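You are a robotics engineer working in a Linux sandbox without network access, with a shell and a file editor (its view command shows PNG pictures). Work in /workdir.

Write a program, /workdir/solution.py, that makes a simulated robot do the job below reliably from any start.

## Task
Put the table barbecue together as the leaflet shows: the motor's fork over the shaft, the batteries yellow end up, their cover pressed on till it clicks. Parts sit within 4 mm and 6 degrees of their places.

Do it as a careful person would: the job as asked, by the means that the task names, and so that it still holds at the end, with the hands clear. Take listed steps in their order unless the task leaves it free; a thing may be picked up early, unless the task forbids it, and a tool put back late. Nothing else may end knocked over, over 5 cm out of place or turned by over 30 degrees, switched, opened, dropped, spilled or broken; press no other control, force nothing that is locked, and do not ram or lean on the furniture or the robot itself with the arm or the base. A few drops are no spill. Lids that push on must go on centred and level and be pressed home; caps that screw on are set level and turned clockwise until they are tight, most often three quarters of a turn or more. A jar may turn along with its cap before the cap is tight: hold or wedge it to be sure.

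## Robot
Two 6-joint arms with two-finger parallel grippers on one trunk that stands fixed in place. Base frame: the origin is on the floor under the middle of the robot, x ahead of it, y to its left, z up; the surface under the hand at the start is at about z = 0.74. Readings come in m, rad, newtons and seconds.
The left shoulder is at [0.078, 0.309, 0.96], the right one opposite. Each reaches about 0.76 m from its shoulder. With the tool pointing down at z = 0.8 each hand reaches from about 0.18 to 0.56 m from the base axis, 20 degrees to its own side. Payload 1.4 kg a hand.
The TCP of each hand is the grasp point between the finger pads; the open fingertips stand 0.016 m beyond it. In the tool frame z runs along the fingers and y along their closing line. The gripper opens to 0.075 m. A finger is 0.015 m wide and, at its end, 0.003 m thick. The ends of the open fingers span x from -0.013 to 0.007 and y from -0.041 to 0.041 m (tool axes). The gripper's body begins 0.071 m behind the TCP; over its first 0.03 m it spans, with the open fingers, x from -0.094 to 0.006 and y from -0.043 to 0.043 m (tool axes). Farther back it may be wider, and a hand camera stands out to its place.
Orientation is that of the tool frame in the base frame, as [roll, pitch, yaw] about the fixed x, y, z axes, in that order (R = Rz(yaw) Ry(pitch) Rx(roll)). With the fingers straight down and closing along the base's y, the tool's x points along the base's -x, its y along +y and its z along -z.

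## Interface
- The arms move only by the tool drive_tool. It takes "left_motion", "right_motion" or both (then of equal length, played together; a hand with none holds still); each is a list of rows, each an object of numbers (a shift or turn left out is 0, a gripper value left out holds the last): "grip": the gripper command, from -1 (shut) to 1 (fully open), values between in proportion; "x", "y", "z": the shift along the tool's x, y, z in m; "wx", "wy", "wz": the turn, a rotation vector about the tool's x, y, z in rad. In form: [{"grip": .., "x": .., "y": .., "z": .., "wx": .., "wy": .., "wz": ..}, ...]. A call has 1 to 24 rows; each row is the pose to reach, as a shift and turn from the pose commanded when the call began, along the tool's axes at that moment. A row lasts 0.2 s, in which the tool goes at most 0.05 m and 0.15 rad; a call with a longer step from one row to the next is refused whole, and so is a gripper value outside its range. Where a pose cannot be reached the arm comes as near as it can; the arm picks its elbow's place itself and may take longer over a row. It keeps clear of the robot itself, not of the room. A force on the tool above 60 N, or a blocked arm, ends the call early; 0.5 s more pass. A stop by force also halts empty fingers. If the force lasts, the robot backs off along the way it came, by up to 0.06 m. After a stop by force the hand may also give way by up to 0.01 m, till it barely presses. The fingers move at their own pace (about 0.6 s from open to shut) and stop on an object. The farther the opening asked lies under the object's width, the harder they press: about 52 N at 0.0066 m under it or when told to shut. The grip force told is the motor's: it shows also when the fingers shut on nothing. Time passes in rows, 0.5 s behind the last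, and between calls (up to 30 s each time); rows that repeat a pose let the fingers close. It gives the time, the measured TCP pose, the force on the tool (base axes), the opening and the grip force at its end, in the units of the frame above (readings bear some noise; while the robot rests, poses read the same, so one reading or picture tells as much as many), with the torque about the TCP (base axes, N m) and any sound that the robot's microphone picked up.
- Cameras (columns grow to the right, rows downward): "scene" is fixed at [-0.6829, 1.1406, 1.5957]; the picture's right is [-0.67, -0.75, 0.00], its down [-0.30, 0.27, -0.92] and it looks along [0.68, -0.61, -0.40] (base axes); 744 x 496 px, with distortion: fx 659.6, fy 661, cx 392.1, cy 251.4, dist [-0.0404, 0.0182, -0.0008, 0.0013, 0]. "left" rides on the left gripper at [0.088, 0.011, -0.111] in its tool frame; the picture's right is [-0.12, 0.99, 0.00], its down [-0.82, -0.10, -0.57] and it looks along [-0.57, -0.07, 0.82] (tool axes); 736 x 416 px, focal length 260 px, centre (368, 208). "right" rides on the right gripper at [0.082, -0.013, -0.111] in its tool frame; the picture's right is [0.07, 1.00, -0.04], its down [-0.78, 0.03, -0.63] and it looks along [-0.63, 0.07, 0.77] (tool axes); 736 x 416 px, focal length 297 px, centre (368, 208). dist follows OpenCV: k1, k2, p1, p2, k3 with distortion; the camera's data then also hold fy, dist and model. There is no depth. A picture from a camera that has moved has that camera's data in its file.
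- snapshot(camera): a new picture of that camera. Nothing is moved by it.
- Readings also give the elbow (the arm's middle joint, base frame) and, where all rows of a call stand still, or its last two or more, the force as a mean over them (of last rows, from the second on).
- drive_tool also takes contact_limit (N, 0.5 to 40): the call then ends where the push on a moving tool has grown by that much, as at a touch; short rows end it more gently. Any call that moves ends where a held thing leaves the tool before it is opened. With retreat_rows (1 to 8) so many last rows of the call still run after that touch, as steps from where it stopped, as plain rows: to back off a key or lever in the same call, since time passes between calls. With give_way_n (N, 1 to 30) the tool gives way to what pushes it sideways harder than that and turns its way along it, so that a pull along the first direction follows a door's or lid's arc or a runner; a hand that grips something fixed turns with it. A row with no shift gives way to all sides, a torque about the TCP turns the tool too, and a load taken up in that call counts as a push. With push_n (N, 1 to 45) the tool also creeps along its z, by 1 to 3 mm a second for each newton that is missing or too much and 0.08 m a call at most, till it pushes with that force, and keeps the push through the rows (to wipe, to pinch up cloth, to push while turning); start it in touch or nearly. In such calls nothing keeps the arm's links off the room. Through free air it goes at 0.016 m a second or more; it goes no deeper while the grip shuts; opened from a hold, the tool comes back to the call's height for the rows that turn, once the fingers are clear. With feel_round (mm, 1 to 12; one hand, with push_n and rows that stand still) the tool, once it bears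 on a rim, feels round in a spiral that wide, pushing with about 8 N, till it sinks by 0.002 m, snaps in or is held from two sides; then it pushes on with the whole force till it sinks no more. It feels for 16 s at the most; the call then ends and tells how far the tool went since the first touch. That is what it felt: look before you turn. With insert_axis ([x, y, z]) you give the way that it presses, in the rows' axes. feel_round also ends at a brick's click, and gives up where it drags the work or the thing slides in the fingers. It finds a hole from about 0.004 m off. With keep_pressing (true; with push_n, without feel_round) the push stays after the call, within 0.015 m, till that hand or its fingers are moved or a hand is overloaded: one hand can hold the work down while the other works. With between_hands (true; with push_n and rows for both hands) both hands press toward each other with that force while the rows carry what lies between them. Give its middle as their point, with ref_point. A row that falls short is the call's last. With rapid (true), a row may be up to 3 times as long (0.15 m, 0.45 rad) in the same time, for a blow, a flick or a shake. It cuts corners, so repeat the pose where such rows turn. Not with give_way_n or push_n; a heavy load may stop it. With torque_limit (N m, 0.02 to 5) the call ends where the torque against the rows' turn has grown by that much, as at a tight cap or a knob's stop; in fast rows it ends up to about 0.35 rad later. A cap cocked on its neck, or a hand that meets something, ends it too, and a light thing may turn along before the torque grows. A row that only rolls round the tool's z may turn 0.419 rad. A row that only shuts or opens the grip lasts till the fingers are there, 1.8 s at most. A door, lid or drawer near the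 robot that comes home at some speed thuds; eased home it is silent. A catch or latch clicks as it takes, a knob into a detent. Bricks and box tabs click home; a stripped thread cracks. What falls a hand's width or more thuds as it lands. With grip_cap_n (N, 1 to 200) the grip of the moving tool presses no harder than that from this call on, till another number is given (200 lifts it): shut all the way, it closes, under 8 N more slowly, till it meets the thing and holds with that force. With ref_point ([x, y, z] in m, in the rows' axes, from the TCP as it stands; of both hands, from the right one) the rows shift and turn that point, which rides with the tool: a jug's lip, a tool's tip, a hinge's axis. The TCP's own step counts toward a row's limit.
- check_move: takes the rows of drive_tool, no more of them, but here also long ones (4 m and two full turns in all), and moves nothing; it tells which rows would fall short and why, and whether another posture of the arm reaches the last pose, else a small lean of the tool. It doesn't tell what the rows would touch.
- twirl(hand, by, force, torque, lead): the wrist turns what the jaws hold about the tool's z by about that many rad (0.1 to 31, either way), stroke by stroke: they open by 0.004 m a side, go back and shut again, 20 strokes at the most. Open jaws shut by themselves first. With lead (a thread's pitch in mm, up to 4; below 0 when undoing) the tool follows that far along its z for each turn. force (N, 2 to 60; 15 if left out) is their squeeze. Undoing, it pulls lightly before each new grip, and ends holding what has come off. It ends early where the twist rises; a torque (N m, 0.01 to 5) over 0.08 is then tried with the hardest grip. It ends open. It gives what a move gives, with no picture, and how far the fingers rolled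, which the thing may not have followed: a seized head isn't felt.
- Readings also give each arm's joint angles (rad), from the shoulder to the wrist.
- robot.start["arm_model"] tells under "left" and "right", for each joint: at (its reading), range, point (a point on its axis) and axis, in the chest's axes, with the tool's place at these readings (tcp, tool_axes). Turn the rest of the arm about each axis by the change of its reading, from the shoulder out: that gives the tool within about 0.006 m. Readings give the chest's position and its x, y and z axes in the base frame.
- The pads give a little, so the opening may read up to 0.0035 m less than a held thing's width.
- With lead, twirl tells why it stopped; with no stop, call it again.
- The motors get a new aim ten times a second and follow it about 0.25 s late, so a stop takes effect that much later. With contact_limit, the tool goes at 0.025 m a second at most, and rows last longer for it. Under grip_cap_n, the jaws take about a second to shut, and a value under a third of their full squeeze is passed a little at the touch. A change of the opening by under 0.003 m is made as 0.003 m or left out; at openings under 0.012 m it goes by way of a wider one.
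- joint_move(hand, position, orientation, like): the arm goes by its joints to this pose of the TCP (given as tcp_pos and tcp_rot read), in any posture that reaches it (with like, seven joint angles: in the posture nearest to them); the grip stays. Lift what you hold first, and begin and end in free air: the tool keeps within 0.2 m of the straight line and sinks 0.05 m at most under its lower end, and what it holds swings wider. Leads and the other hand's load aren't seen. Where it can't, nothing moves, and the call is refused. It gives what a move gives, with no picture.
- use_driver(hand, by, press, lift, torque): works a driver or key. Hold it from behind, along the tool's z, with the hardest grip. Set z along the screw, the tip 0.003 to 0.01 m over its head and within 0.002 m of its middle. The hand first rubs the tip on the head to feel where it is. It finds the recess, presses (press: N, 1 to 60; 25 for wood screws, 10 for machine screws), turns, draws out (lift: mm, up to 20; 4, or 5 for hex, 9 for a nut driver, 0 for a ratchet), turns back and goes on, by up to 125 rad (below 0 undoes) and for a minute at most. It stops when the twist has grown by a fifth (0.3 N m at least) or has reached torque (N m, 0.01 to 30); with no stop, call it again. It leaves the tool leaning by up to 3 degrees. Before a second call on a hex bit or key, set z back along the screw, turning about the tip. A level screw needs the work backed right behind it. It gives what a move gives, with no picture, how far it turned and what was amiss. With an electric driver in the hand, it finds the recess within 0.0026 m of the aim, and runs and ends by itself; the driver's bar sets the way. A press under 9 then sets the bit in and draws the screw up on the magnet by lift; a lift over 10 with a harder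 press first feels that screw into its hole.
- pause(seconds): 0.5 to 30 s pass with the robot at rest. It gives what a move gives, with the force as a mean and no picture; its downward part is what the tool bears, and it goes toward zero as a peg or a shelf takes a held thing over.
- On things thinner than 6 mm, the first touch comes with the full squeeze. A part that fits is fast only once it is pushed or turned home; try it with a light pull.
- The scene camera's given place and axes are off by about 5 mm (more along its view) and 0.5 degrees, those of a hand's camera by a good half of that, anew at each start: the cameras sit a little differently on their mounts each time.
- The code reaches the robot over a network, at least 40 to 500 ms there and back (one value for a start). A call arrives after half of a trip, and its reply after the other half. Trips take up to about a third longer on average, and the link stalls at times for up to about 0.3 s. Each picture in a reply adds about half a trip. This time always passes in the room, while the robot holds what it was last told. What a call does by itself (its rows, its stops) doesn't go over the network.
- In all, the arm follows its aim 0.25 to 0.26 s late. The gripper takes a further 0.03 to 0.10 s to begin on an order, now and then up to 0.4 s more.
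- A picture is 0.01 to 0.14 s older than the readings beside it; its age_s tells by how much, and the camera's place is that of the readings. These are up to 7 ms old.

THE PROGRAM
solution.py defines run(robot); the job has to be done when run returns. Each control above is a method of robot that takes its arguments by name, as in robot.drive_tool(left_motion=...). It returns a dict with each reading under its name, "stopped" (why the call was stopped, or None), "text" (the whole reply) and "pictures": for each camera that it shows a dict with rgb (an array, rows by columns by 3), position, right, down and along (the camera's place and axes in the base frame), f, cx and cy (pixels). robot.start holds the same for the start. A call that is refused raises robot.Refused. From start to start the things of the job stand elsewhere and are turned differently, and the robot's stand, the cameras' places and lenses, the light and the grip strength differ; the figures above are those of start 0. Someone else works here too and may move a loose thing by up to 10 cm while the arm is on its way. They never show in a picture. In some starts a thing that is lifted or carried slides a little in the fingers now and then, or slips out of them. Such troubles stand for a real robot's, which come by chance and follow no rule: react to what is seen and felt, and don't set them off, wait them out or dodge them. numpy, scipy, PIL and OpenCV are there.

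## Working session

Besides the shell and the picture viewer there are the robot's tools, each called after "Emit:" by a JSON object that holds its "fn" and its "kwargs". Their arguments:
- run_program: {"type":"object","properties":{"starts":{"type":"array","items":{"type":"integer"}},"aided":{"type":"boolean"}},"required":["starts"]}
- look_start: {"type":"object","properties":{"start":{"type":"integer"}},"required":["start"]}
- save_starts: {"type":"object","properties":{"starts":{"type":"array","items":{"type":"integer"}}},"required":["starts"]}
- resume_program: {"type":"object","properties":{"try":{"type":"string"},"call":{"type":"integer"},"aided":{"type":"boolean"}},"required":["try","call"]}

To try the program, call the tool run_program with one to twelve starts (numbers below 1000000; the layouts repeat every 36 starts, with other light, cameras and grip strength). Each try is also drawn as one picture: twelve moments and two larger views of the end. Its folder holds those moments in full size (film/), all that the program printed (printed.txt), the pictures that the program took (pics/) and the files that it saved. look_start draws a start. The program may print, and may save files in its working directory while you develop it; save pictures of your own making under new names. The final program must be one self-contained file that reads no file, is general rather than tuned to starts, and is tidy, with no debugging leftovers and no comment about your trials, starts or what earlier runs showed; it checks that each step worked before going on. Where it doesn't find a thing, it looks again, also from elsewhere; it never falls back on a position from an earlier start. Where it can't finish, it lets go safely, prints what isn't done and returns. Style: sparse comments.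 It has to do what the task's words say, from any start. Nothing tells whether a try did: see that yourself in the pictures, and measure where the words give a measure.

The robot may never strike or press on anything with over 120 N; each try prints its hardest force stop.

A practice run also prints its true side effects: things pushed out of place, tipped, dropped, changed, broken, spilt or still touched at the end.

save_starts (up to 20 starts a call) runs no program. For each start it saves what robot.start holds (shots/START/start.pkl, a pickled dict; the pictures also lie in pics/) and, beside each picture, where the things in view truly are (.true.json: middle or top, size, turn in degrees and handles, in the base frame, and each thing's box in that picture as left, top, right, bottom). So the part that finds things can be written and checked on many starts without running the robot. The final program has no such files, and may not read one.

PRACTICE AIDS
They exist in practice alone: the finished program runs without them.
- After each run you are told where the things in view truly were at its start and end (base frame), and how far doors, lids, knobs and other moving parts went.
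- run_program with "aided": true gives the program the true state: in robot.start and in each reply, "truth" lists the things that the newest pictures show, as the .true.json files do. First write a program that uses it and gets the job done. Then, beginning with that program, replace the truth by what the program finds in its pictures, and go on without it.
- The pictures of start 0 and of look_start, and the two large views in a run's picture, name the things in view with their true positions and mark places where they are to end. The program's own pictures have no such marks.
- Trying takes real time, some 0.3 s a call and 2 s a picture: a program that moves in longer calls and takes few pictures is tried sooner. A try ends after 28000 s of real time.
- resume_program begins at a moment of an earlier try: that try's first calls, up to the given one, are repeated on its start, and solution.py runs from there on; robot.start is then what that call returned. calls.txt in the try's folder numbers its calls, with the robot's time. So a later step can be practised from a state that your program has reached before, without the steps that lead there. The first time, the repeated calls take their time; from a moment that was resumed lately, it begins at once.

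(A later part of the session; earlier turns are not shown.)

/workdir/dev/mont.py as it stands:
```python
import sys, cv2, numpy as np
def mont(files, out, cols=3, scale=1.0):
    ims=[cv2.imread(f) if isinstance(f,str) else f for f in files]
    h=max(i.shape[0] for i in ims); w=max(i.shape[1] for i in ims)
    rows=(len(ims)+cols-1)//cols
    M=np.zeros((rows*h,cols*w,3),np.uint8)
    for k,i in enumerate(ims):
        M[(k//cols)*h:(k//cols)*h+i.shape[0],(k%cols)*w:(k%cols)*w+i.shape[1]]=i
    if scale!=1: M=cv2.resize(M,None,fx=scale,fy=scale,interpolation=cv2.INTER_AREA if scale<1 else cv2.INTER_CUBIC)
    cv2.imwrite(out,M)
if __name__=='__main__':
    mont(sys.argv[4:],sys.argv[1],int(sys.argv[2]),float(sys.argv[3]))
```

```bash
cd /workdir; cat dev/o.sh; cat dev/rel.py; cat dev/sf.py; sed -n 1,55p dev/hook.py; grep -n "LOST\|STATE" runs/028_start29/out.txt | head -20
```

```text
#!/bin/bash
# o.sh RUN pattern before after: log excerpt, with runs of like fits folded
grep -m1 -B${3:-20} -A${4:-3} -- "$2" /workdir/runs/$1/out.txt | awk '/^ +fit/{k=$4 $5 $6; sub(/[0-9.]+\/[0-9]+$/,"",k); sub(/ scale.*/,""); gsub(/ +/," "); if(k==last){pp=p;p=$0;next} if(pp)print pp; if(p)print p; pp="";p=$0;last=k;next} {if(/slide/){p="";pp=""} if(pp)print pp; if(p)print p; p="";pp="";last=""; gsub(/ +/," "); print substr($0,1,130)}'
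# rel.py RUN name [a b]: truth of a part in the trough's axes over time (aided runs)
import sys,pickle,glob; sys.path.insert(0,'/workdir/src')
from b_parts import *
np.set_printoptions(precision=1,suppress=True,linewidth=200)
D=pickle.load(open(sorted(glob.glob(f'/workdir/runs/*{sys.argv[1]}/log.pkl'))[-1],'rb')); last=None
a,b=map(int,sys.argv[3:5]) if len(sys.argv)>3 else (0,10**6)
for i,(_,_,r) in list(enumerate(D['log']))[a:b]:
    N={}
    for x in r.get('truth') or []: N.setdefault(x['name'].split()[-1],[]).append(x)
    if 'trough' not in N: continue
    t=N['trough'][0]; s=t['size'][0]/.312
    M=pose(rz(t['yaw']*DEG),(*t['centre'][:2],t['foot_top_z'][0]+.002))@shift(-.025*s,-.0225*s)
    o=' '.join(f"{apply(inv(M),x['centre'])/s/MM} {wrap(x['yaw']-t['yaw'],180):.0f} t{x['tilt']}" for x in N.get(sys.argv[2],[]) if norm(apply(inv(M),x['centre'])[:2])<.2)
    if o and o!=last: print(i,o); last=o
# sf.py run cols zoom items...: f12 = fit overlay (cropped), p30 = whole picture, p30:x:y:w:h = crop (upright coords)
import sys,glob,pickle; sys.path.insert(0,'/workdir/src'); sys.path.insert(0,'/workdir/dev')
from d_arm import *
import b_parts
from mont import mont
KINDS={k.name:k for k in vars(b_parts).values() if isinstance(k,Kind)}
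def load(run): return pickle.load(open(sorted(glob.glob(f'/workdir/runs/*{run}/log.pkl'))[-1],'rb'))
def picture(D,i,c=None):
    P=D['log'][i][2]['pictures']; c=c or list(P)[0]; p=dict(P[c]); p['rgb']=cv2.imdecode(p['rgb'],1); return c,p
def view_of(D,F):
    c,p=picture(D,F['pic']); v=View(p,F['camera']); v.clear=np.unpackbits(D['masks'][F['pic']]).reshape(v.clear.shape); v.name=c
    S=pose(np.eye(3)*F['scale'])
    return v,[(KINDS[n].shape,a@S) for n,a in F['others'] if n in KINDS]
import os
CROP=tuple(map(int,os.environ.get("C","620,400").split(",")))
def overlay(D,k,z,crop=CROP):
    F=D['fits'][k] if isinstance(k,int) else k; v,O=view_of(D,F); sh=KINDS[F['kind']].shape
    idx,pts,ln=visible_edges(v,sh,F['at'],F['scale'],O,3000); px=v.project(apply(F['at'],pts if len(idx) else sh.corners))[0]
    if z==0: z=float(np.clip(min(np.array(crop)/(np.ptp(px,axis=0)+30)),0.84,5))
    im=cv2.resize(v.rgb[...,::-1],None,fx=z,fy=z,interpolation=cv2.INTER_CUBIC)
    if len(idx) and not os.environ.get("RAW"):
        w=match(v,F['at'][None],pts,sh.tangent[idx],ln,0.8)[2][0]
        for p,ww in zip(px,w): cv2.circle(im,tuple((((p+0.5)*z-0.5)*16).astype(int)),12 if z>1.2 else 4,(0,255,0) if ww>0.3 else (255,0,255),-1,cv2.LINE_AA,4)
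    c=(px.min(0)+px.max(0))/2*z; w,h=crop
    x=int(np.clip(c[0]-w/2,0,max(0,im.shape[1]-w))); y=int(np.clip(c[1]-h/2,0,max(0,im.shape[0]-h))); im=im[y:y+h,x:x+w]
    im=np.ascontiguousarray(im[::-1,::-1] if v.name!='scene' else im)
    cv2.putText(im,f"f{k if isinstance(k,int) else ''} p{F['pic']} {F['score']:.2f}",(5,18),0,0.55,(255,255,0),2); return im
if __name__=='__main__':
    D=load(sys.argv[1]); z=float(sys.argv[3]); ims=[]
    for a in sys.argv[4:]:
        if a[0]=='@': D=load(a[1:]); continue
        if a[0]=='f': ims.append(overlay(D,int(a[1:]),z)); continue
        i,*r=map(int,a[1:].split(':')); c,p=picture(D,i); im=p['rgb'][...,::-1]
        if c!='scene': im=im[::-1,::-1]
        if r: im=im[r[1]:r[1]+r[3],r[0]:r[0]+r[2]]
        zz=z or min(620/im.shape[1],400/im.shape[0])
        im=cv2.resize(np.ascontiguousarray(im),None,fx=zz,fy=zz,interpolation=cv2.INTER_CUBIC); cv2.putText(im,a,(5,18),0,0.55,(255,255,0),2); ims.append(im)
    mont(ims,'/workdir/view/a.png',int(sys.argv[2]))
# ---- dev hooks: logging
import pickle, time, traceback, builtins
np.set_printoptions(precision=2,suppress=True,linewidth=200)
LOG=[]; FITS=[]; OUT=[]; T0=time.time()
def print(*a,**k): OUT.append(' '.join(str(x) for x in a))
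def say(*a): print(*a); builtins.print(*a)
NOTES=[]
def note(a):
    print('NOTE',a,len(LOG))
    if len(a)<3 or a not in NOTES[-1:]: NOTES.append(a)
class Tap:
    def __init__(s,r): s.r=r; s.start=r.start; s.Refused=r.Refused; LOG.append(('start',{},s.slim(r.start))); s.clock=0
    def slim(s,r):
        r=dict(r); r['pictures']={c:{**p,'rgb':cv2.imencode('.png',p['rgb'])[1]} for c,p in r.get('pictures',{}).items()}; return r
    def __getattr__(s,n):
        def f(**k):
            try: r=getattr(s.r,n)(**k)
            except s.r.Refused as e: print('   REFUSED',n,e); LOG.append((n,k,{'refused':str(e)})); raise
            LOG.append((n,k,s.slim(r))); s.clock=r.get('clock',s.clock)
            odd={a:b for a,b in r.items() if not a.startswith(('left_','right_','chest','left joints','right joints')) and a not in('text','pictures','clock','truth','taken','stopped','stops so far')}
            if odd or r['stopped']: print('   !!',len(LOG)-1,n,str(odd or r['stopped'])[:260])
            return r
        return f
_fit=Room.fit
def fit(s,view,thing,*a,**k):
    t=time.time(); F=_fit(s,view,thing,*a,**k); d=twist_between(thing.at,F.at)/sigmas(1,1,1,1,1,1)
    sl,no=s.expect(view,thing)
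    FITS.append(dict(pic=view.id,kind=thing.kind.name,camera=view.camera,guess=thing.at,at=F.at,scale=s.scale,score=F.score,length=F.length,spread=sl@s.belief.spread@sl.T+no,others=[(o.kind.name,o.at) for o in s.things if o is not thing]))
    print(f'     fit {len(FITS)-1} pic {view.id} {thing.kind.name} {F.score:.2f}/{F.length:.0f} d',d.round(1),f'scale {s.scale:.4f}')
    return F
Room.fit=fit
MASKS={}
def tight(s,arm,g,path):
    G=s.clearance(arm,path,arm.width,s.load_of(arm)); G0=s.clearance(arm,path,arm.width); A=s.gap_between_arms(arm,path)-.02; k=np.minimum(G,A).argmin()
    c,r,tool=arm.balls(path[k],arm.width)
    if arm.held: l=apply(tool,s.load_of(arm)); c=np.r_[c,l]; r=np.r_[r,0*l[:,0]]
    w=min([(s.gap(c,r,[t.body]),t.kind.name) for t in s.things if t is not arm.held]+[(s.gap(c,r,[(TRUNK,np.eye(4))]),'trunk')])
    print(f'  TIGHT {g:.2f} at {k}/{len(path)} all {G[k]*1000:.0f} noload {G0[k]*1000:.0f} arms {A[k]*1000:.0f} {w[1]} {w[0]*1000:.0f}',path[0],path[-1])
Room.tight=tight
_look=Room.look
def look(s,arm=None):
    v=_look(s,arm); v.id=len(LOG)-1; MASKS[v.id]=np.packbits(v.clear); return v
Room.look=look
def finish():
    import re
    say(re.sub(r'(spit:[lr]\d+@-?\d+ ){6}','SP ',' '.join(NOTES)).replace(' is not where it should be',' LOST').replace('[the ','[')[:900],f'{time.time()-T0:.0f}s')
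    open('out.txt','w').write('\n'.join(OUT)); pickle.dump(dict(log=LOG,fits=FITS,masks=MASKS),open('log.pkl','wb')); pickle.dump(STATES,open('states.pkl','wb'))
import io,zlib,glob
STATES={}
def dump_state(job):
    G={id(v):k for k,v in globals().items() if isinstance(v,(Kind,Shape)) or isinstance(v,type) and v.__module__==Job.__module__}
    G.update({id(k):f'LEAFLETS[{i}]' for i,k in enumerate(LEAFLETS)})
    class P(pickle.Pickler):
        def persistent_id(s,o): return 'robot' if o is job.robot else 'none' if isinstance(o,View) else G.get(id(o))
    b=io.BytesIO(); P(b).dump(job); STATES[len(LOG)-1]=zlib.compress(b.getvalue(),1); print('STATE',len(LOG)-1)
888:STATE 31
900:STATE 45
1097:STATE 88
1106:STATE 91
1119:STATE 97
1126:STATE 100
1139:STATE 105
1148:STATE 108
1161:STATE 113
1168:STATE 116
1181:STATE 121
1188:STATE 124
1201:STATE 129
1208:STATE 132
1221:STATE 137
1230:STATE 140
1243:STATE 145
1250:STATE 148
1263:STATE 153
1270:STATE 156
```

```bash
cd /workdir && sed -n '/^class Arm/,$p' src/d_arm.py
```

```text
class Arm:
    """One arm. `reading` and `command` are in the robot's own terms, `at` is the true pose."""

    def __init__(self, robot, belief, side):
        self.robot, self.belief, self.side = robot, belief, side
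        self.foot = np.array([0.06, 0.3 if side == "left" else -0.3, 0.96])
        self.faults = np.zeros(len(FAULTS))
        self.span = belief.join(self, FAULTS)
        self.angles, self.droop, self.miss = np.zeros((3, 6))
        self.held, self.held_width, self.clicked = None, 0, False
        self.note(robot.start)
        self.command = self.aim = self.reading
        self.in_step, self.finger_views = False, 0
        picture = robot.start["pictures"].get(side) or robot.snapshot(camera=side)["pictures"][side]
        self.mount = inv(self.reading) @ camera_pose(picture)
        self.camera = Frame(belief, self, self.mount, sigmas(3, 3, 3.5, 0.3, 0.3, 0.3))

    # kinematics

    def joints_for(self, readings):
        """Joint angles for tool poses, and how much room is left to the nearest limit."""
        wrist = readings[..., :3, 3] - readings[..., :3, :3] @ HAND - self.foot
        swing = np.arctan2(wrist[..., 1], wrist[..., 0])
        m = rz(-swing) @ readings[..., :3, :3] @ DOWN
        tip = np.arctan2(m[..., 0, 2], m[..., 2, 2])
        out = np.hypot(wrist[..., 0], wrist[..., 1]) - SHOULDER[0] - WRIST[2] * np.sin(tip)
        up = wrist[..., 2] - WRIST[2] * np.cos(tip)
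        a, b, span = norm(UPPER_ARM), norm(FOREARM), np.hypot(out, up)
        bend = np.arccos(np.clip((span ** 2 - a * a - b * b) / (2 * a * b), -1, 1))
        lean = np.arctan2(out, up) - np.arctan2(b * np.sin(bend), a + b * np.cos(bend))
        elbow = bend - np.arctan2(FOREARM[0], FOREARM[2])
        angles = np.stack([swing, lean, elbow, tip - lean - elbow,
                           -np.arcsin(m[..., 1, 2].clip(-1, 1)),
                           np.arctan2(m[..., 1, 0], m[..., 1, 1])], -1)
        spare = np.minimum(angles - LIMITS[0], LIMITS[1] - angles).min(-1)
        return angles, np.minimum(spare, 7 * (a + b - span))

    def links(self, angles):
        """The places of shoulder, elbow and both wrist joints, the joints' axes and the tool."""
        swing, tips = rz(angles[..., 0]), np.cumsum(angles[..., 1:4], -1)
        frames = [swing] + [swing @ ry(tips[..., k]) for k in range(3)]
        steps = [m @ link for m, link in zip(frames, (SHOULDER, UPPER_ARM, FOREARM, WRIST))]
        places = self.foot + np.cumsum(np.stack(steps, -2), -2)
        tool = frames[3] @ rx(angles[..., 4]) @ rz(angles[..., 5]) @ DOWN
        axes = np.stack([swing[..., 2]] + [swing[..., 1]] * 3 + [frames[3][..., 0], -tool[..., 2]], -2)
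        return places, axes, pose(tool, places[..., 3, :] + tool @ HAND)

    def sensitivity(self, angles):
        """The twist of the tool for one unit of each fault."""
        places, axes, tool = self.links(angles)
        foot = np.broadcast_to(self.foot, places[..., :1, :].shape)
        pivots = np.concatenate([foot, places, places[..., 3:, :]], -2)
        tcp, own = tool[..., None, :3, 3], tool[..., :3, :3].mT
        room = np.broadcast_to(np.eye(3), own.shape)

        def turning(axis, pivot):
            return np.concatenate([np.cross(axis, tcp - pivot), axis], -1)

        def sliding(axis):
            return np.concatenate([axis, 0 * axis], -1)

        masses = np.concatenate([(places[..., :2, :] + places[..., 1:3, :]) / 2, places[..., 3:, :],
                                 apply(tool, [[-0.044, 0, -0.11]])], -2)
        weights = np.triu(np.tile([11.8, 8.8, 7.8, 6.9], (4, 1)))
        moments = weights @ masses - weights.sum(1)[:, None] * places
        torques = (np.cross(UP, moments) * axes[..., 1:5, :]).sum(-1, keepdims=True)
        joints = turning(axes, pivots)
        return np.concatenate([joints, joints * angles[..., None], joints[..., 1:5, :] * torques,
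                               sliding(room), turning(room[..., :2, :], foot),
                               sliding(own), turning(own[..., :2, :], tcp),
                               sliding(room), turning(room, tcp)], -2).mT

    def reading_for(self, tools):
        readings = tools
        for _ in range(3):
            readings = nudged(tools, -self.sensitivity(self.joints_for(readings)[0]) @ self.faults)
        return readings

    def solve(self, tools):
        return self.joints_for(self.reading_for(tools))

    def hand_balls(self, width):
        """Balls that fill the hand, as rows of x, y, z and a radius in the tool's axes."""
        finger = FINGER_BALLS + [0, width / 2, 0, 0]
        camera = [[*apply(self.mount, [x, 0, -0.012]), 0.0135] for x in (-0.014, 0, 0.014)]
        return np.r_[finger, finger * [1, -1, 1, 1], HAND_BALLS, camera]

    def balls(self, angles, width):
        """Centres and radii of the balls of hand and forearm, and the true tool pose."""
        places, axes, tool = self.links(angles)
        tool, hand = nudged(tool, self.sensitivity(angles) @ self.faults), self.hand_balls(width)
        shares = np.linspace(0, 1, 6)[:, None]
        forearm = places[..., 1:2, :] * (1 - shares) + places[..., 2:3, :] * shares
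        drive = places[..., 3:, :] + 0.07 * axes[..., 4:5, :]
        return (np.concatenate([apply(tool, hand[:, :3]), drive, forearm], -2),
                np.r_[hand[:, 3], [0.045] * 7], tool)

    # as a member of the filter

    @property
    def at(self):
        return nudged(self.reading, self.effects @ self.faults)

    def correct(self, change):
        self.faults = self.faults + change

    def slope(self):
        slope = np.zeros((6, len(self.belief.spread)))
        slope[:, self.span] = self.effects
        return slope

    def stand_at(self, reading):
        angles = self.joints_for(reading)[0]
        kept = np.exp(-norm(angles - self.angles) / 0.8)
        self.belief.fade(slice(self.span.stop - 6, self.span.stop), kept,
                         DRIFT * np.sqrt(1 - kept ** 2))
        self.faults[-6:] *= kept
        self.reading, self.angles, self.effects = reading, angles, self.sensitivity(angles)

    # motion

    def note(self, reply):
        self.reply = reply
        axes = Rotation.from_euler("xyz", reply[f"{self.side}_tcp_rot"]).as_matrix()
        self.stand_at(pose(axes, reply[f"{self.side}_tcp_pos"]))
        self.width = reply[f"{self.side}_gripper_width"]
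        self.force = np.array(reply[f"{self.side}_contact_force"])  # dev
        self.clicked |= any(sound in str(reply.get("heard")) for sound in ("snap", "click"))

    def hold(self, thing):
        self.held, self.held_width, self.clicked = thing, self.width, False

    def drive(self, readings, opening=None):
        """Runs through poses, one a row."""
        for first in range(0, len(readings), 24):
            goals = np.asarray(readings[first:first + 24])
            rows = [dict(zip(("x", "y", "z", "wx", "wy", "wz"), row))
                    for row in twist_between(np.eye(4), inv(self.command) @ goals).tolist()]
            if opening is not None:
                rows[0]["grip"] = float(np.clip(2 * opening / WIDEST - 1, -1, 1))
            self.note(self.robot.drive_tool(**{f"{self.side}_motion": rows}))
            self.command = goals[-1]
            stopped = self.reply["stopped"] or "out of reach" in self.reply["text"]
            if stopped:
                self.command, self.in_step = self.reading, False
            if self.held and self.width < 0.4 * self.held_width:
                raise Lost(self.held)
            if stopped:
                raise Trouble(f"the {self.side} arm was stopped")

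    def move(self, tool, step=0.012):
        """Goes straight to a true pose, and notes by how much it has missed it."""
        self.aim, wanted = tool, self.reading_for(tool)
        way = twist_between(self.command, nudged(wanted, -self.droop))
        count = int(max(norm(way[:3]) / step, norm(way[3:]) / 0.08)) + 1
        shares = np.r_[np.arange(1, count), count - 0.25, count] / count
        self.drive(nudged(self.command, shares[:, None] * way))
        self.miss = twist_between(wanted, self.reading)

    def trim(self):
        """Lets later moves make up for the last miss, as far as it is more than mere scatter."""
        size = norm(self.miss[:3])
        self.droop = self.droop + self.miss * (0.3 + 0.55 * size ** 2 / (size ** 2 + 0.0015 ** 2))
        self.miss = np.zeros(6)

    def follow(self, path, pace):
        """Goes along a path of joint angles, starting and ending gently."""
        path, self.droop = np.r_[[self.joints_for(self.command)[0]], path[1:]], np.zeros(6)
        tools = self.links(path)[2]
        steps = twist_between(tools[:-1], tools[1:])
        rows = np.maximum(norm(steps[:, :3], axis=1) / 0.05, norm(steps[:, 3:], axis=1) / 0.15)
        done = np.r_[0, np.cumsum(rows + 1e-6)]
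        count = int(done[-1] / pace) + 4
        speeds = np.minimum(np.minimum(np.arange(count) + 1, count - np.arange(count)) / 3, 1)
        wanted = np.cumsum(speeds) / speeds.sum() * done[-1]
        angles = np.stack([np.interp(wanted, done, joint) for joint in path.T], -1)
        self.drive(self.links(angles)[2])
        self.miss = twist_between(self.command, self.reading)

    def fall_in_step(self):
        """After a stop the commanded pose is not known exactly; a joint move sets it anew."""
        try:
            self.note(self.robot.joint_move(
                hand=self.side, position=self.command[:3, 3].tolist(),
                orientation=Rotation.from_matrix(self.command[:3, :3]).as_euler("xyz").tolist(),
                like=self.reply[f"{self.side}_joint angles"]))
            self.in_step = True
        except self.robot.Refused:
            self.command = self.reading
        self.miss = twist_between(self.command, self.reading)

    def push(self, force):
        self.note(self.robot.drive_tool(**{f"{self.side}_motion": [{}] * 8}, push_n=force))
        self.command, self.in_step = self.reading, False

    def jaws(self, opening):
        self.drive([self.command] * 2, opening)
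```

```bash
cd /workdir && sed -n '900,1130p' runs/028_start29/out.txt | grep -v "^ *fit\|slide" | cut -c1-170 | tail -n 62; python dev/rel.py 028_start29 grate 40 120
```

```text
STATE 45
  over [-0. -0.] [-0.89 -4.08 68.2  -1.1   0.25 -0.35] miss [-3.04  0.46 -4.65  0.24  1.11 -0.4 ] [ 2.  -1.4 -4.9]
  over [-0. -0.] [-0.15 -1.09 67.63 -0.26  0.24 -0.04] miss [-0.85 -0.12 -0.06  0.23  0.27 -0.04] [-1.9  2.  -6. ]
  over [-0. -0.] [-0.62 -0.62 61.95  0.09  0.16 -0.13] miss [-0.74  0.43 -1.73  0.16 -0.08 -0.12] [ 9.4 -7.1 -4.7]
  down 59 [-1.33  0.73 -2.64  0.16  0.02 -0.11] [ 4.1 -1.7 -4.6]
  down 55 [-0.83  0.48 -1.69  0.08 -0.04 -0.13] [ 3.6 -2.5 -4. ]
  down 51 [-0.33  0.72 -0.97  0.08 -0.05 -0.13] [ 1.4 -1.2 -4.7]
  down 47 [-0.54  0.87 -1.65  0.08 -0.05 -0.13] [-0.1  0.4 -5.8]
  down 43 [-0.44  0.21  0.59  0.05 -0.28 -0.05] [ 1.1 -0.4 -3.8]
  down 39 [-0.94  0.86 -0.99  0.08 -0.17 -0.13] [ 6.2 -4.9 -4.9]
  down 35 [-0.75  0.5   1.05  0.04 -0.18 -0.05] [ 1.2 -0.1 -4.4]
  down 31 [-1.45  0.15  0.16  0.13 -0.18 -0.09] [ 0.6 -0.5 -5. ]
  down 27 [-1.76  0.29 -1.31  0.12 -0.07 -0.15] [-2.5  1.1 -5.9]
  down 23 [-1.66  0.64 -0.78  0.13 -0.18 -0.03] [-2.1  2.2 -4.9]
  down 19 [-1.26  0.88  0.94  0.   -0.19 -0.09] [ 0.4  0.1 -5.2]
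  down 15 [-2.06  0.73  0.06  0.04 -0.19 -0.17] [ 4.9 -3.6 -4.2]
  down 11 [-1.47  1.17  0.39  0.05 -0.2  -0.05] [ 1.2 -0.7 -5.3]
  down 7 [-1.47  1.22  1.2   0.01 -0.26 -0.09] [-0.2  0.2 -4. ]
  down 3 [-1.37  1.16  1.22  0.01 -0.26 -0.09] [ 0.1  0.6 -4.4]
  down 0 [-1.88  0.39  0.82  0.05 -0.32 -0.11] [ 1.6 -1.2 -3.2]
  lowered [-1.3 -1.8  0.6  0.   0.   0.1]
NOTE c 69
  down 3 [-0.07  0.18  2.28 -0.05 -0.2   0.05] [ 3.9 -3.3 -4.9]
  down 1 [-0.27  0.91  0.93  0.07 -0.08  0.11] [ 3.7 -3.6 -5.2]
  centred [-0.28 -0.5   1.12 -0.13  0.05  0.14]
  end grate [False] [-0.3 -0.5 -0.  -0.  -0.   0. ]
NOTE ? 78
  end grate [False, False] [ 0.4  0.3  0.4  0.2 -0.3  0.1]
NOTE ? 83
  end grate [False, False, True, False, False] [ 0.5  2.9 -1.4  1.2  2.8  1.6]
STATE 88
 cost 2.0 2.0
NOTE grate:l29@47 89
NOTE [the grate is not where it should be #92] 92
STATE 91
STATE 97
 cost 2.6 2.0
NOTE grate:l10@60 98
NOTE [the grate is not where it should be #101] 101
STATE 100
40 [ -40.1 -196.    27.7] -5 t0
42 [ -38.1 -196.1   27.7] -5 t0
45 [ -40.3 -200.1   42.1] -6 t1
46 [ -3.8  -7.3 147.8] -1 t3
48 [ -1.5  -1.2 144.7] -1 t1
50 [ -1.4   1.9 144.7] 0 t0
51 [ -1.4   0.8 137.5] 0 t0
52 [ -2.5   0.9 132.4] 0 t0
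53 [ -1.4   0.8 129.3] 0 t0
54 [ -1.4   0.8 126.2] 0 t0
55 [ -1.4   0.8 121.1] 0 t0
56 [ -1.4   1.9 120.1] 0 t0
57 [ -1.4   0.8 112.9] 0 t0
58 [ -1.4   0.8 111.9] 0 t0
59 [ -1.4   0.8 106.7] 0 t0
60 [ -1.4   0.8 101.6] 0 t0
61 [-1.5 -0.2 97.5] 0 t0
62 [-1.4  0.8 95.4] 0 t0
63 [-2.5 -0.2 89.3] 0 t0
64 [-1.4  0.8 86.2] 0 t0
65 [-1.4  0.8 83.1] 0 t0
66 [-1.4  0.8 79. ] 0 t0
67 [-1.5 -0.2 75.9] 0 t0
69 [-1.4  0.8 80.1] 0 t0
70 [-0.4  1.8 81.1] 0 t0
71 [-0.4  1.8 77. ] 0 t0
73 [-0.4  1.8 75.9] 0 t0
```

```bash
cd /workdir && sed -n '900,1130p' runs/028_start29/out.txt | grep "^ *fit" | awk '{k=$4 $5; if(k!=last&&p)print p; p=$0; last=k} END{print p}' | sed 's/ scale.*//; s/  */ /g' | tail -n 36; grep -n "^ *fit" runs/028_start32/out.txt | grep "pic \(8[0-9]\|9[0-5]\) " | awk '{k=$5 $6; if(k!=last&&p)print p; p=$0; last=k} END{print p}' | sed 's/ scale.*//; s/  */ /g'
```

```text
 fit 996 pic 82 grate 0.31/1684 d [ 2.4 1.8 -0. -0.1 0.1 0.4]
 fit 997 pic 84 grate 0.42/1770 d [5.5 1. 0.6 0.1 0.3 0.3]
 fit 998 pic 86 grate 0.28/1727 d [-0. -0. 0.1 0.1 -0.1 -0. ]
 fit 999 pic 88 grate 0.29/1463 d [ 0.3 1.1 0.1 0.1 -0.4 -0.1]
 fit 1000 pic 80 grate 0.24/1457 d [ 1.7 3.3 0.2 0.1 -0.3 0.2]
 fit 1001 pic 82 grate 0.31/1701 d [ 2.6 1.8 -0.1 -0.3 0.1 0.5]
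 fit 1002 pic 84 grate 0.42/1774 d [ 5.5 1.1 0.5 -0.1 0.4 0.4]
 fit 1003 pic 86 grate 0.27/1728 d [-0.1 -0. 0. 0. 0. 0. ]
 fit 1004 pic 88 grate 0.29/1464 d [ 0.3 1. 0.1 -0. -0.2 -0.1]
 fit 1005 pic 80 grate 0.24/1462 d [ 1.3 2.2 0.2 0.1 -0.1 0.3]
 fit 1006 pic 82 grate 0.32/1745 d [ 2.2 0.7 -0.1 -0.3 0.3 0.7]
 fit 1007 pic 84 grate 0.42/1741 d [ 5. 0.1 0.6 -0. 0.6 0.5]
 fit 1008 pic 86 grate 0.27/1728 d [-0.5 -1.1 0. 0. 0.2 0.1]
 fit 1009 pic 88 grate 0.29/1464 d [-0.1 -0. 0.1 -0. -0. -0. ]
 fit 1010 pic 80 grate 0.24/1463 d [ 1.4 2.2 0.1 0.1 -0.1 0.3]
 fit 1011 pic 82 grate 0.32/1738 d [ 2.3 0.7 -0.1 -0.2 0.3 0.7]
 fit 1012 pic 84 grate 0.42/1706 d [ 5. -0.1 0.4 -0. 0.6 0.6]
 fit 1013 pic 86 grate 0.27/1728 d [-0.4 -1.1 -0. 0. 0.2 0.1]
 fit 1014 pic 88 grate 0.29/1464 d [-0. -0. 0. 0. -0. 0.]
 fit 1015 pic 80 grate 0.25/1457 d [ 1.3 2.2 0.2 0.2 -0.1 0.4]
 fit 1016 pic 82 grate 0.32/1754 d [ 2.2 0.8 -0. -0.1 0.3 0.7]
 fit 1017 pic 84 grate 0.37/1606 d [ 5.7 0. -2.2 3. -0.4 1.9]
 fit 1018 pic 86 grate 0.22/1734 d [-1.3 -0.4 -0.5 0.2 0.5 -1.2]
 fit 1019 pic 88 grate 0.20/1425 d [-3. -0.6 0.6 -1.2 0.5 -0.3]
 fit 1021 pic 91 trough 0.55/4106 d [-1. 0.2 0.5 0. -0.1 -0. ]
 fit 1024 pic 91 grate 0.31/133 d [-0.8 2.6 0. -0.3 -0.4 0.1]
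 fit 1026 pic 95 trough 0.71/3530 d [-3.4 2.9 1.1 0.1 0.3 0.2]
 fit 1028 pic 97 trough 0.65/2928 d [-0.6 0.1 -0. 0.1 -0. 0.3]
 fit 1030 pic 95 trough 0.71/3526 d [-0.8 1.1 0.6 0. 0.1 -0. ]
 fit 1032 pic 95 grate 0.38/1216 d [-1.8 2.7 0.7 -1. 0.7 -0. ]
 fit 1034 pic 97 trough 0.65/2928 d [-0.1 0. -0.2 0.1 -0. 0.2]
 fit 1036 pic 97 grate 0.36/1025 d [-0.5 -2.1 0.3 -0.8 0.6 0. ]
 fit 1038 pic 100 trough 0.59/3314 d [ 0.9 -3.5 0.5 -0.1 0.3 0.8]
 fit 1039 pic 100 grate 0.00/0 d [0. 0. 0. 0. 0. 0.]
 fit 1041 pic 103 trough 0.70/3517 d [-0.3 0.6 0.2 0.1 0.1 -0.1]
 fit 1043 pic 105 trough 0.66/2917 d [-0.1 0.4 -0.7 0.1 -0. 0.1]
992: fit 920 pic 81 trough 0.66/3268 d [-1.2 -1.5 -0.8 0.1 0.2 -0.2]
999: fit 926 pic 81 grate 0.50/1021 d [-6.2 0.4 -0.7 0.1 -0.1 -0.1]
1005: fit 928 pic 83 trough 0.68/3163 d [ 0.4 -0.5 0.6 -0. -0.1 -0. ]
1007: fit 930 pic 83 grate 0.63/70 d [-0.1 0. -0.2 -0. -0. -0.1]
1009: fit 932 pic 86 trough 0.82/2180 d [ 1. 2.1 -0.8 0. -0. 0.2]
1010: fit 933 pic 86 grate 0.00/0 d [0. 0. 0. 0. 0. 0.]
1014: fit 935 pic 89 trough 0.70/2517 d [-0.5 -0.6 0.6 -0. -0.1 -0.3]
1016: fit 937 pic 91 trough 0.69/2653 d [-0.2 -0.9 -1.3 -0.1 0.2 0. ]
1018: fit 939 pic 89 trough 0.71/2533 d [-0.3 -0.2 0.8 -0. -0.1 -0.1]
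1020: fit 941 pic 89 grate 0.47/1308 d [ 4.4 -0.2 0.7 0.2 0.3 0. ]
1022: fit 943 pic 91 trough 0.69/2653 d [-0.1 -0.5 -1.2 -0.1 0.1 0.1]
1024: fit 945 pic 91 grate 0.42/1420 d [ 0.8 0.6 0.7 0.1 -0.1 0.1]
1029: fit 947 pic 94 trough 0.83/3423 d [-1.6 -0.3 -1.5 0.1 0.6 0.6]
1030: fit 948 pic 94 grate 0.00/0 d [0. 0. 0. 0. 0. 0.]
```

```bash
cd /workdir && cat src/c_view.py
```

```text
from a_geom import *  # build: drop


# ---------------------------------------------------------------- pictures

BINS = 12


class View:
    """One picture with its edge points, and for each direction the nearest one to each pixel."""

    def __init__(self, picture, camera):
        rgb = np.ascontiguousarray(picture["rgb"])
        self.f = float(picture["f"])
        self.centre = np.array([picture["cx"], picture["cy"]]) - 0.5
        if picture.get("dist") is not None:
            ideal = np.array([[self.f, 0, self.centre[0]], [0, self.f, self.centre[1]], [0, 0, 1]])
            lens = ideal.copy()
            lens[1, 1] = picture.get("fy", self.f)
            maps = cv2.initUndistortRectifyMap(lens, np.asarray(picture["dist"], float), None,
                                               ideal, rgb.shape[1::-1], cv2.CV_32FC1)
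            rgb = cv2.remap(rgb, *maps, cv2.INTER_CUBIC, borderMode=cv2.BORDER_REPLICATE)
        self.rgb, self.camera = rgb, camera
        self.height, self.width = rgb.shape[:2]
        self.clear = np.zeros(rgb.shape[:2], np.uint8)
        self.clear[3:-3, 3:-3] = 1
        self.nearest = self.hints = None

    def lab(self):
        return cv2.GaussianBlur(cv2.cvtColor(self.rgb / np.float32(255), cv2.COLOR_RGB2Lab), (0, 0), 0.6)

    def find_edges(self):
        lab = self.lab()
        gx = cv2.Sobel(lab, cv2.CV_32F, 1, 0, scale=1 / 8)
        gy = cv2.Sobel(lab, cv2.CV_32F, 0, 1, scale=1 / 8)
        tensor = np.dstack([(gx * gx).sum(2), (gx * gy).sum(2), (gy * gy).sum(2)])
        xx, xy, yy = tensor.transpose(2, 0, 1)
        size = np.sqrt((xx + yy + np.hypot(xx - yy, 2 * xy)) / 2)
        xx, xy, yy = cv2.GaussianBlur(tensor, (0, 0), 1.0).transpose(2, 0, 1)
        floor = max(0.9, 1.7 * np.median(size))
        row, col = np.nonzero((size > floor) & (self.clear > 0))
        xx, xy, yy, here = xx[row, col], xy[row, col], yy[row, col], size[row, col]
        angle = np.arctan2(2 * xy, xx - yy) / 2
        across = np.c_[np.cos(angle), np.sin(angle)]
        pixel = np.c_[col, row]
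        ahead, behind = between(size, pixel + across), between(size, pixel - across)
        straight = np.hypot(xx - yy, 2 * xy) / (xx + yy)
        peak = (here > ahead) & (here >= behind) & (straight > 0.45)
        offset = (ahead - behind)[peak] / (2 * (2 * here - ahead - behind)[peak])
        self.edge = np.r_[[[-1e4, -1e4]], pixel[peak] + offset[:, None] * across[peak]]
        self.strength = np.r_[0, here[peak] ** 2 / (here[peak] ** 2 + (1.4 * floor) ** 2)]
        row, col, angle = row[peak], col[peak], angle[peak]
        self.nearest = np.zeros((BINS, self.height, self.width), np.min_scalar_type(len(self.edge)))
        for k in range(BINS):
            index = np.nonzero(np.abs(wrap(angle - k * np.pi / BINS, np.pi)) < 19 * DEG)[0]
            if len(index):
                empty = np.ones((self.height, self.width), np.uint8)
                empty[row[index], col[index]] = 0
                labels = cv2.distanceTransformWithLabels(empty, cv2.DIST_L2, 3,
                                                         labelType=cv2.DIST_LABEL_PIXEL)[1]
                self.nearest[k] = np.r_[0, index + 1][labels]

    def find_hints(self):
        """For each direction, at half size: how much nearer an edge is than is usual thereabouts."""
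        if self.nearest is None:
            self.find_edges()
        pixels = np.dstack(np.meshgrid(np.arange(0, self.width, 2), np.arange(0, self.height, 2)))
        hints = []
        for found in self.nearest[:, ::2, ::2]:
            near = self.strength[found] * np.exp(-((self.edge[found] - pixels) ** 2).sum(2) / 18)
            hints.append(near - cv2.GaussianBlur(near, (0, 0), 8))
        self.hints = np.rint(np.multiply(hints, 100)).astype(np.int8)

    @property
    def eye(self):
        return self.camera[:3, 3]

    def project(self, points):
        p = (points - self.eye) @ self.camera[:3, :3]
        return self.f * p[..., :2] / np.maximum(p[..., 2:], 1e-3) + self.centre, p[..., 2]

    def ray(self, pixels):
        p = (np.asarray(pixels, float) - self.centre) / self.f
        return np.insert(p, 2, 1, -1) @ self.camera[:3, :3].T

    def on_level(self, pixels, z):
        ray = self.ray(pixels)
        return self.eye + ray * (z - self.eye[2]) / np.minimum(ray[..., 2:], -1e-3)

    def index(self, pixels):
        whole = np.clip(np.rint(pixels), 0, [self.width - 1, self.height - 1]).astype(int)
        return whole[..., 1], whole[..., 0]

    def shows(self, points):
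        pixels, depth = self.project(points)
        return (self.clear[self.index(pixels)] > 0) & (depth > 0.02)

    def blank(self, corners, margin=0):
        """Leaves out the part of the picture that a convex body covers."""
        depth = self.project(corners)[1] - 0.015
        i, j = np.nonzero((depth > 0)[:, None] & (depth <= 0))
        cuts = corners[i] + (corners[j] - corners[i]) * (depth[i] / (depth[i] - depth[j]))[:, None]
        pixels = self.project(np.r_[corners[depth > 0], cuts])[0]
        if len(pixels):
            hull = cv2.convexHull(np.rint(pixels).astype(np.int32))
            cv2.fillConvexPoly(self.clear, hull, 0)
            if margin:
                cv2.polylines(self.clear, [hull], True, 0, 2 * margin)

    def blank_balls(self, centres, radii):
        for pixel, depth, radius in zip(*self.project(centres), radii):
            if depth > radius:
                cv2.circle(self.clear, np.rint(pixel).astype(int), int(self.f * radius / depth), 0, -1)


def between(image, pixels):
    low = np.floor(pixels).astype(int)
    (x, y), (u, v) = low.T, (pixels - low).T
    return ((image[y, x] * (1 - u) + image[y, x + 1] * u) * (1 - v)
            + (image[y + 1, x] * (1 - u) + image[y + 1, x + 1] * u) * v)


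def thinned(index, most):
    step = max(1.0, len(index) / most)
    return index[np.arange(0, len(index) - 0.5, step).astype(int)], step


def visible_edges(view, shape, at, scale, others=(), most=500):
    """Indices and places of the shape's edge points that nothing hides."""
    eye = apply(inv(at), view.eye) / scale
    points = shape.outline(eye)
    index, sparse = thinned(np.nonzero(view.shows(apply(at, points * scale)))[0], 4 * most)
    index = index[~shape.hides(eye, points[index])]
    for other, other_at in others:
        into = inv(other_at)
        start, ends = apply(into, view.eye), apply(into @ at, points[index] * scale)
        near = norm(np.cross(unit(ends - start), other.middle - start), axis=1) < other.extent
        if near.any():
            near[near] = other.hides(start, ends[near], 0.4 * MM)
            index = index[~near]
    index, sparser = thinned(index, most)
    return index, points[index] * scale, shape.length[index] * scale * sparse * sparser


def match(view, poses, points, tangents, lengths, width):
    """For many poses at once: the edge points' misses in pixels, slopes, weights and lengths."""
    if view.nearest is None:
        view.find_edges()
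    seen = inv(view.camera) @ poses
    axes = seen[:, :3, :3].transpose(0, 2, 1)
    arm, tangent = points @ axes, tangents @ axes
    p = arm + seen[:, None, :3, 3]
    depth = np.maximum(p[..., 2:], 0.01)
    flat = p[..., :2] / depth
    along = tangent[..., :2] - flat * tangent[..., 2:]
    stretch = np.hypot(along[..., 0], along[..., 1]) + 1e-9
    nx, ny = -along[..., 1] / stretch, along[..., 0] / stretch
    pixels = view.f * flat + view.centre
    direction = np.rint(np.arctan2(ny, nx) * BINS / np.pi).astype(int) % BINS
    found = view.nearest[(direction, *view.index(pixels))]
    gap = view.edge[found] - pixels
    miss = gap[..., 0] * nx + gap[..., 1] * ny
    aside = gap[..., 0] * ny - gap[..., 1] * nx
    weight = view.strength[found] * np.exp(-0.5 * ((miss / width) ** 2 + (aside / (width + 1)) ** 2))
    zoom = view.f / depth[..., 0]
    push = np.stack([nx, ny, -nx * flat[..., 0] - ny * flat[..., 1]], -1) * zoom[..., None]
    slope = np.concatenate([push, np.cross(arm, push)], -1) @ both(view.camera[:3, :3]).T
    return miss, slope, weight, lengths * stretch * zoom


class Fit:
    """A fitted pose, how well the picture fixes it, and the share of its edges that were found."""

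    def __init__(self, at, information=np.zeros((6, 6)), pull=np.zeros(6), score=0.0, length=0.0):
        self.at, self.information, self.pull = at, information, pull
        self.score, self.length, self.evidence = score, length, (score - 0.25) * length

    def over(self, score):
        return bool(self.length > 50 and self.score > score)


PER_PIXEL = 0.15
SCATTER = np.random.default_rng(0).normal(size=(600, 6)).clip(-2.2, 2.2)
SCATTER[0] = 0


def fit_shape(view, shape, guess, spread, scale, others=(), tries=60):
    """Fits the shape's edges from many starts around a guess whose covariance is `spread`."""
    spread = spread + np.eye(6) * 1e-10
    prior = block_diag(inv(spread), 1)  # a seventh value swells the round solids
    twists = np.c_[SCATTER[:tries] @ np.linalg.cholesky(spread).T, np.zeros(tries)]
    stages = [(130, (5, 4, 3, 2, 1.5)), (300, (1.5, 1.2, 1)), (700, (1, 0.8, 0.7, 0.7))]
    at = guess
    for (most, widths), keep in zip(stages, (max(4, tries // 8), 1, 1)):
        index, points, lengths = visible_edges(view, shape, at, scale, others, most)
        if len(index) < 8:
            return Fit(guess)
        swell = shape.ragged * (points - shape.points[index] * scale)
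        for width in widths:
            poses = nudged(guess, twists[:, :6])
            miss, slope, weight, length = match(view, poses, points + twists[:, 6:, None] * swell,
                                                shape.tangent[index], lengths, width)
            slope = np.dstack([slope, (slope[..., :3] @ poses[:, :3, :3] * swell).sum(-1)])
            weighted = (slope * (weight * length * PER_PIXEL / max(1, width) ** 2)[..., None])
            information = weighted.mT @ slope
            pull = (weighted * miss[..., None]).sum(1)
            score = (weight * length).sum(1) / length.sum(1)
            merit = (score * np.clip(np.median(length.sum(1)) / 12, 12, 60)
                     - 0.25 * ((twists @ prior) * twists).sum(1))
            twists = twists + np.linalg.solve(information + prior,
                                              (pull - twists @ prior)[..., None])[..., 0]
        order = np.argsort(-merit)[:keep]
        best = order[0]
        twists, at = twists[order], poses[best]
    known = np.c_[information[best], pull[best]]
    known = known[:6] - np.outer(known[:6, 6], known[6]) / (known[6, 6] + 1)
    return Fit(at, known[:, :6], known[:, 7], score[best], length[best].sum())


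ASPECTS = unit(np.array([p for p in product(range(-2, 3), repeat=3) if 2 in np.abs(p)]))


@cache
def sketch(shape, aspect):
    """A few edge points and their directions, spread evenly over the shape as seen from one side."""
    eye = shape.middle + 0.45 * ASPECTS[aspect]
    points = shape.outline(eye)
    lengths = shape.length * norm(np.cross(shape.tangent, ASPECTS[aspect]), axis=1)
    along = np.cumsum(lengths * ~shape.hides(eye, points))
    index = np.searchsorted(along, along[-1] * (np.arange(48) + 0.5) / 48)
    return np.float32(points[index].T), np.float32(shape.tangent[index].T)


def sweep(view, unexplained, shape, poses, scale):
    """For a great many poses: how much speaks for each, and the share of it that is in sight."""
    if view.hints is None:
        view.find_hints()
    middles = apply(poses, shape.middle[None] * scale)[:, 0]
    pixels, depth = view.project(middles)
    inside = np.nonzero((depth > 0.1) & (np.abs(pixels - view.centre) < view.centre + 20).all(1))[0]
    seen = np.float32(inv(view.camera) @ poses[inside])[:, :3]
    aspects = (((view.eye - middles[inside])[:, None] @ poses[inside, :3, :3])[:, 0] @ ASPECTS.T).argmax(1)
    result = np.zeros((2, len(poses)))
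    for aspect in np.unique(aspects):
        points, tangents = sketch(shape, aspect)
        group = np.nonzero(aspects == aspect)[0]
        for some in np.array_split(group, len(group) // 2000 + 1):
            axes = seen[some, :, :3].reshape(-1, 3)
            p = (axes @ (points * np.float32(scale))).reshape(len(some), 3, -1) + seen[some, :, 3:]
            t = (axes @ tangents).reshape(p.shape)
            flat = p[:, :2] / np.maximum(p[:, 2:], 0.01)
            along = t[:, :2] - flat * t[:, 2:]
            direction = np.rint(np.arctan2(along[:, 0], -along[:, 1]) * (BINS / np.pi)).astype(int)
            row, col = view.index(view.f * flat.mT + np.float32(view.centre))
            counts = unexplained[row, col]
            hints = view.hints[direction % BINS, row // 2, col // 2]
            result[:, inside[some]] = (hints * counts).mean(1) / 100, counts.mean(1)
    return result
```

```bash
cd /workdir && python dev/sf.py 028_start29 2 0 f1010 f1012 f1013 p100 @028_start32 f926 p86
```

```text
(no output)
```

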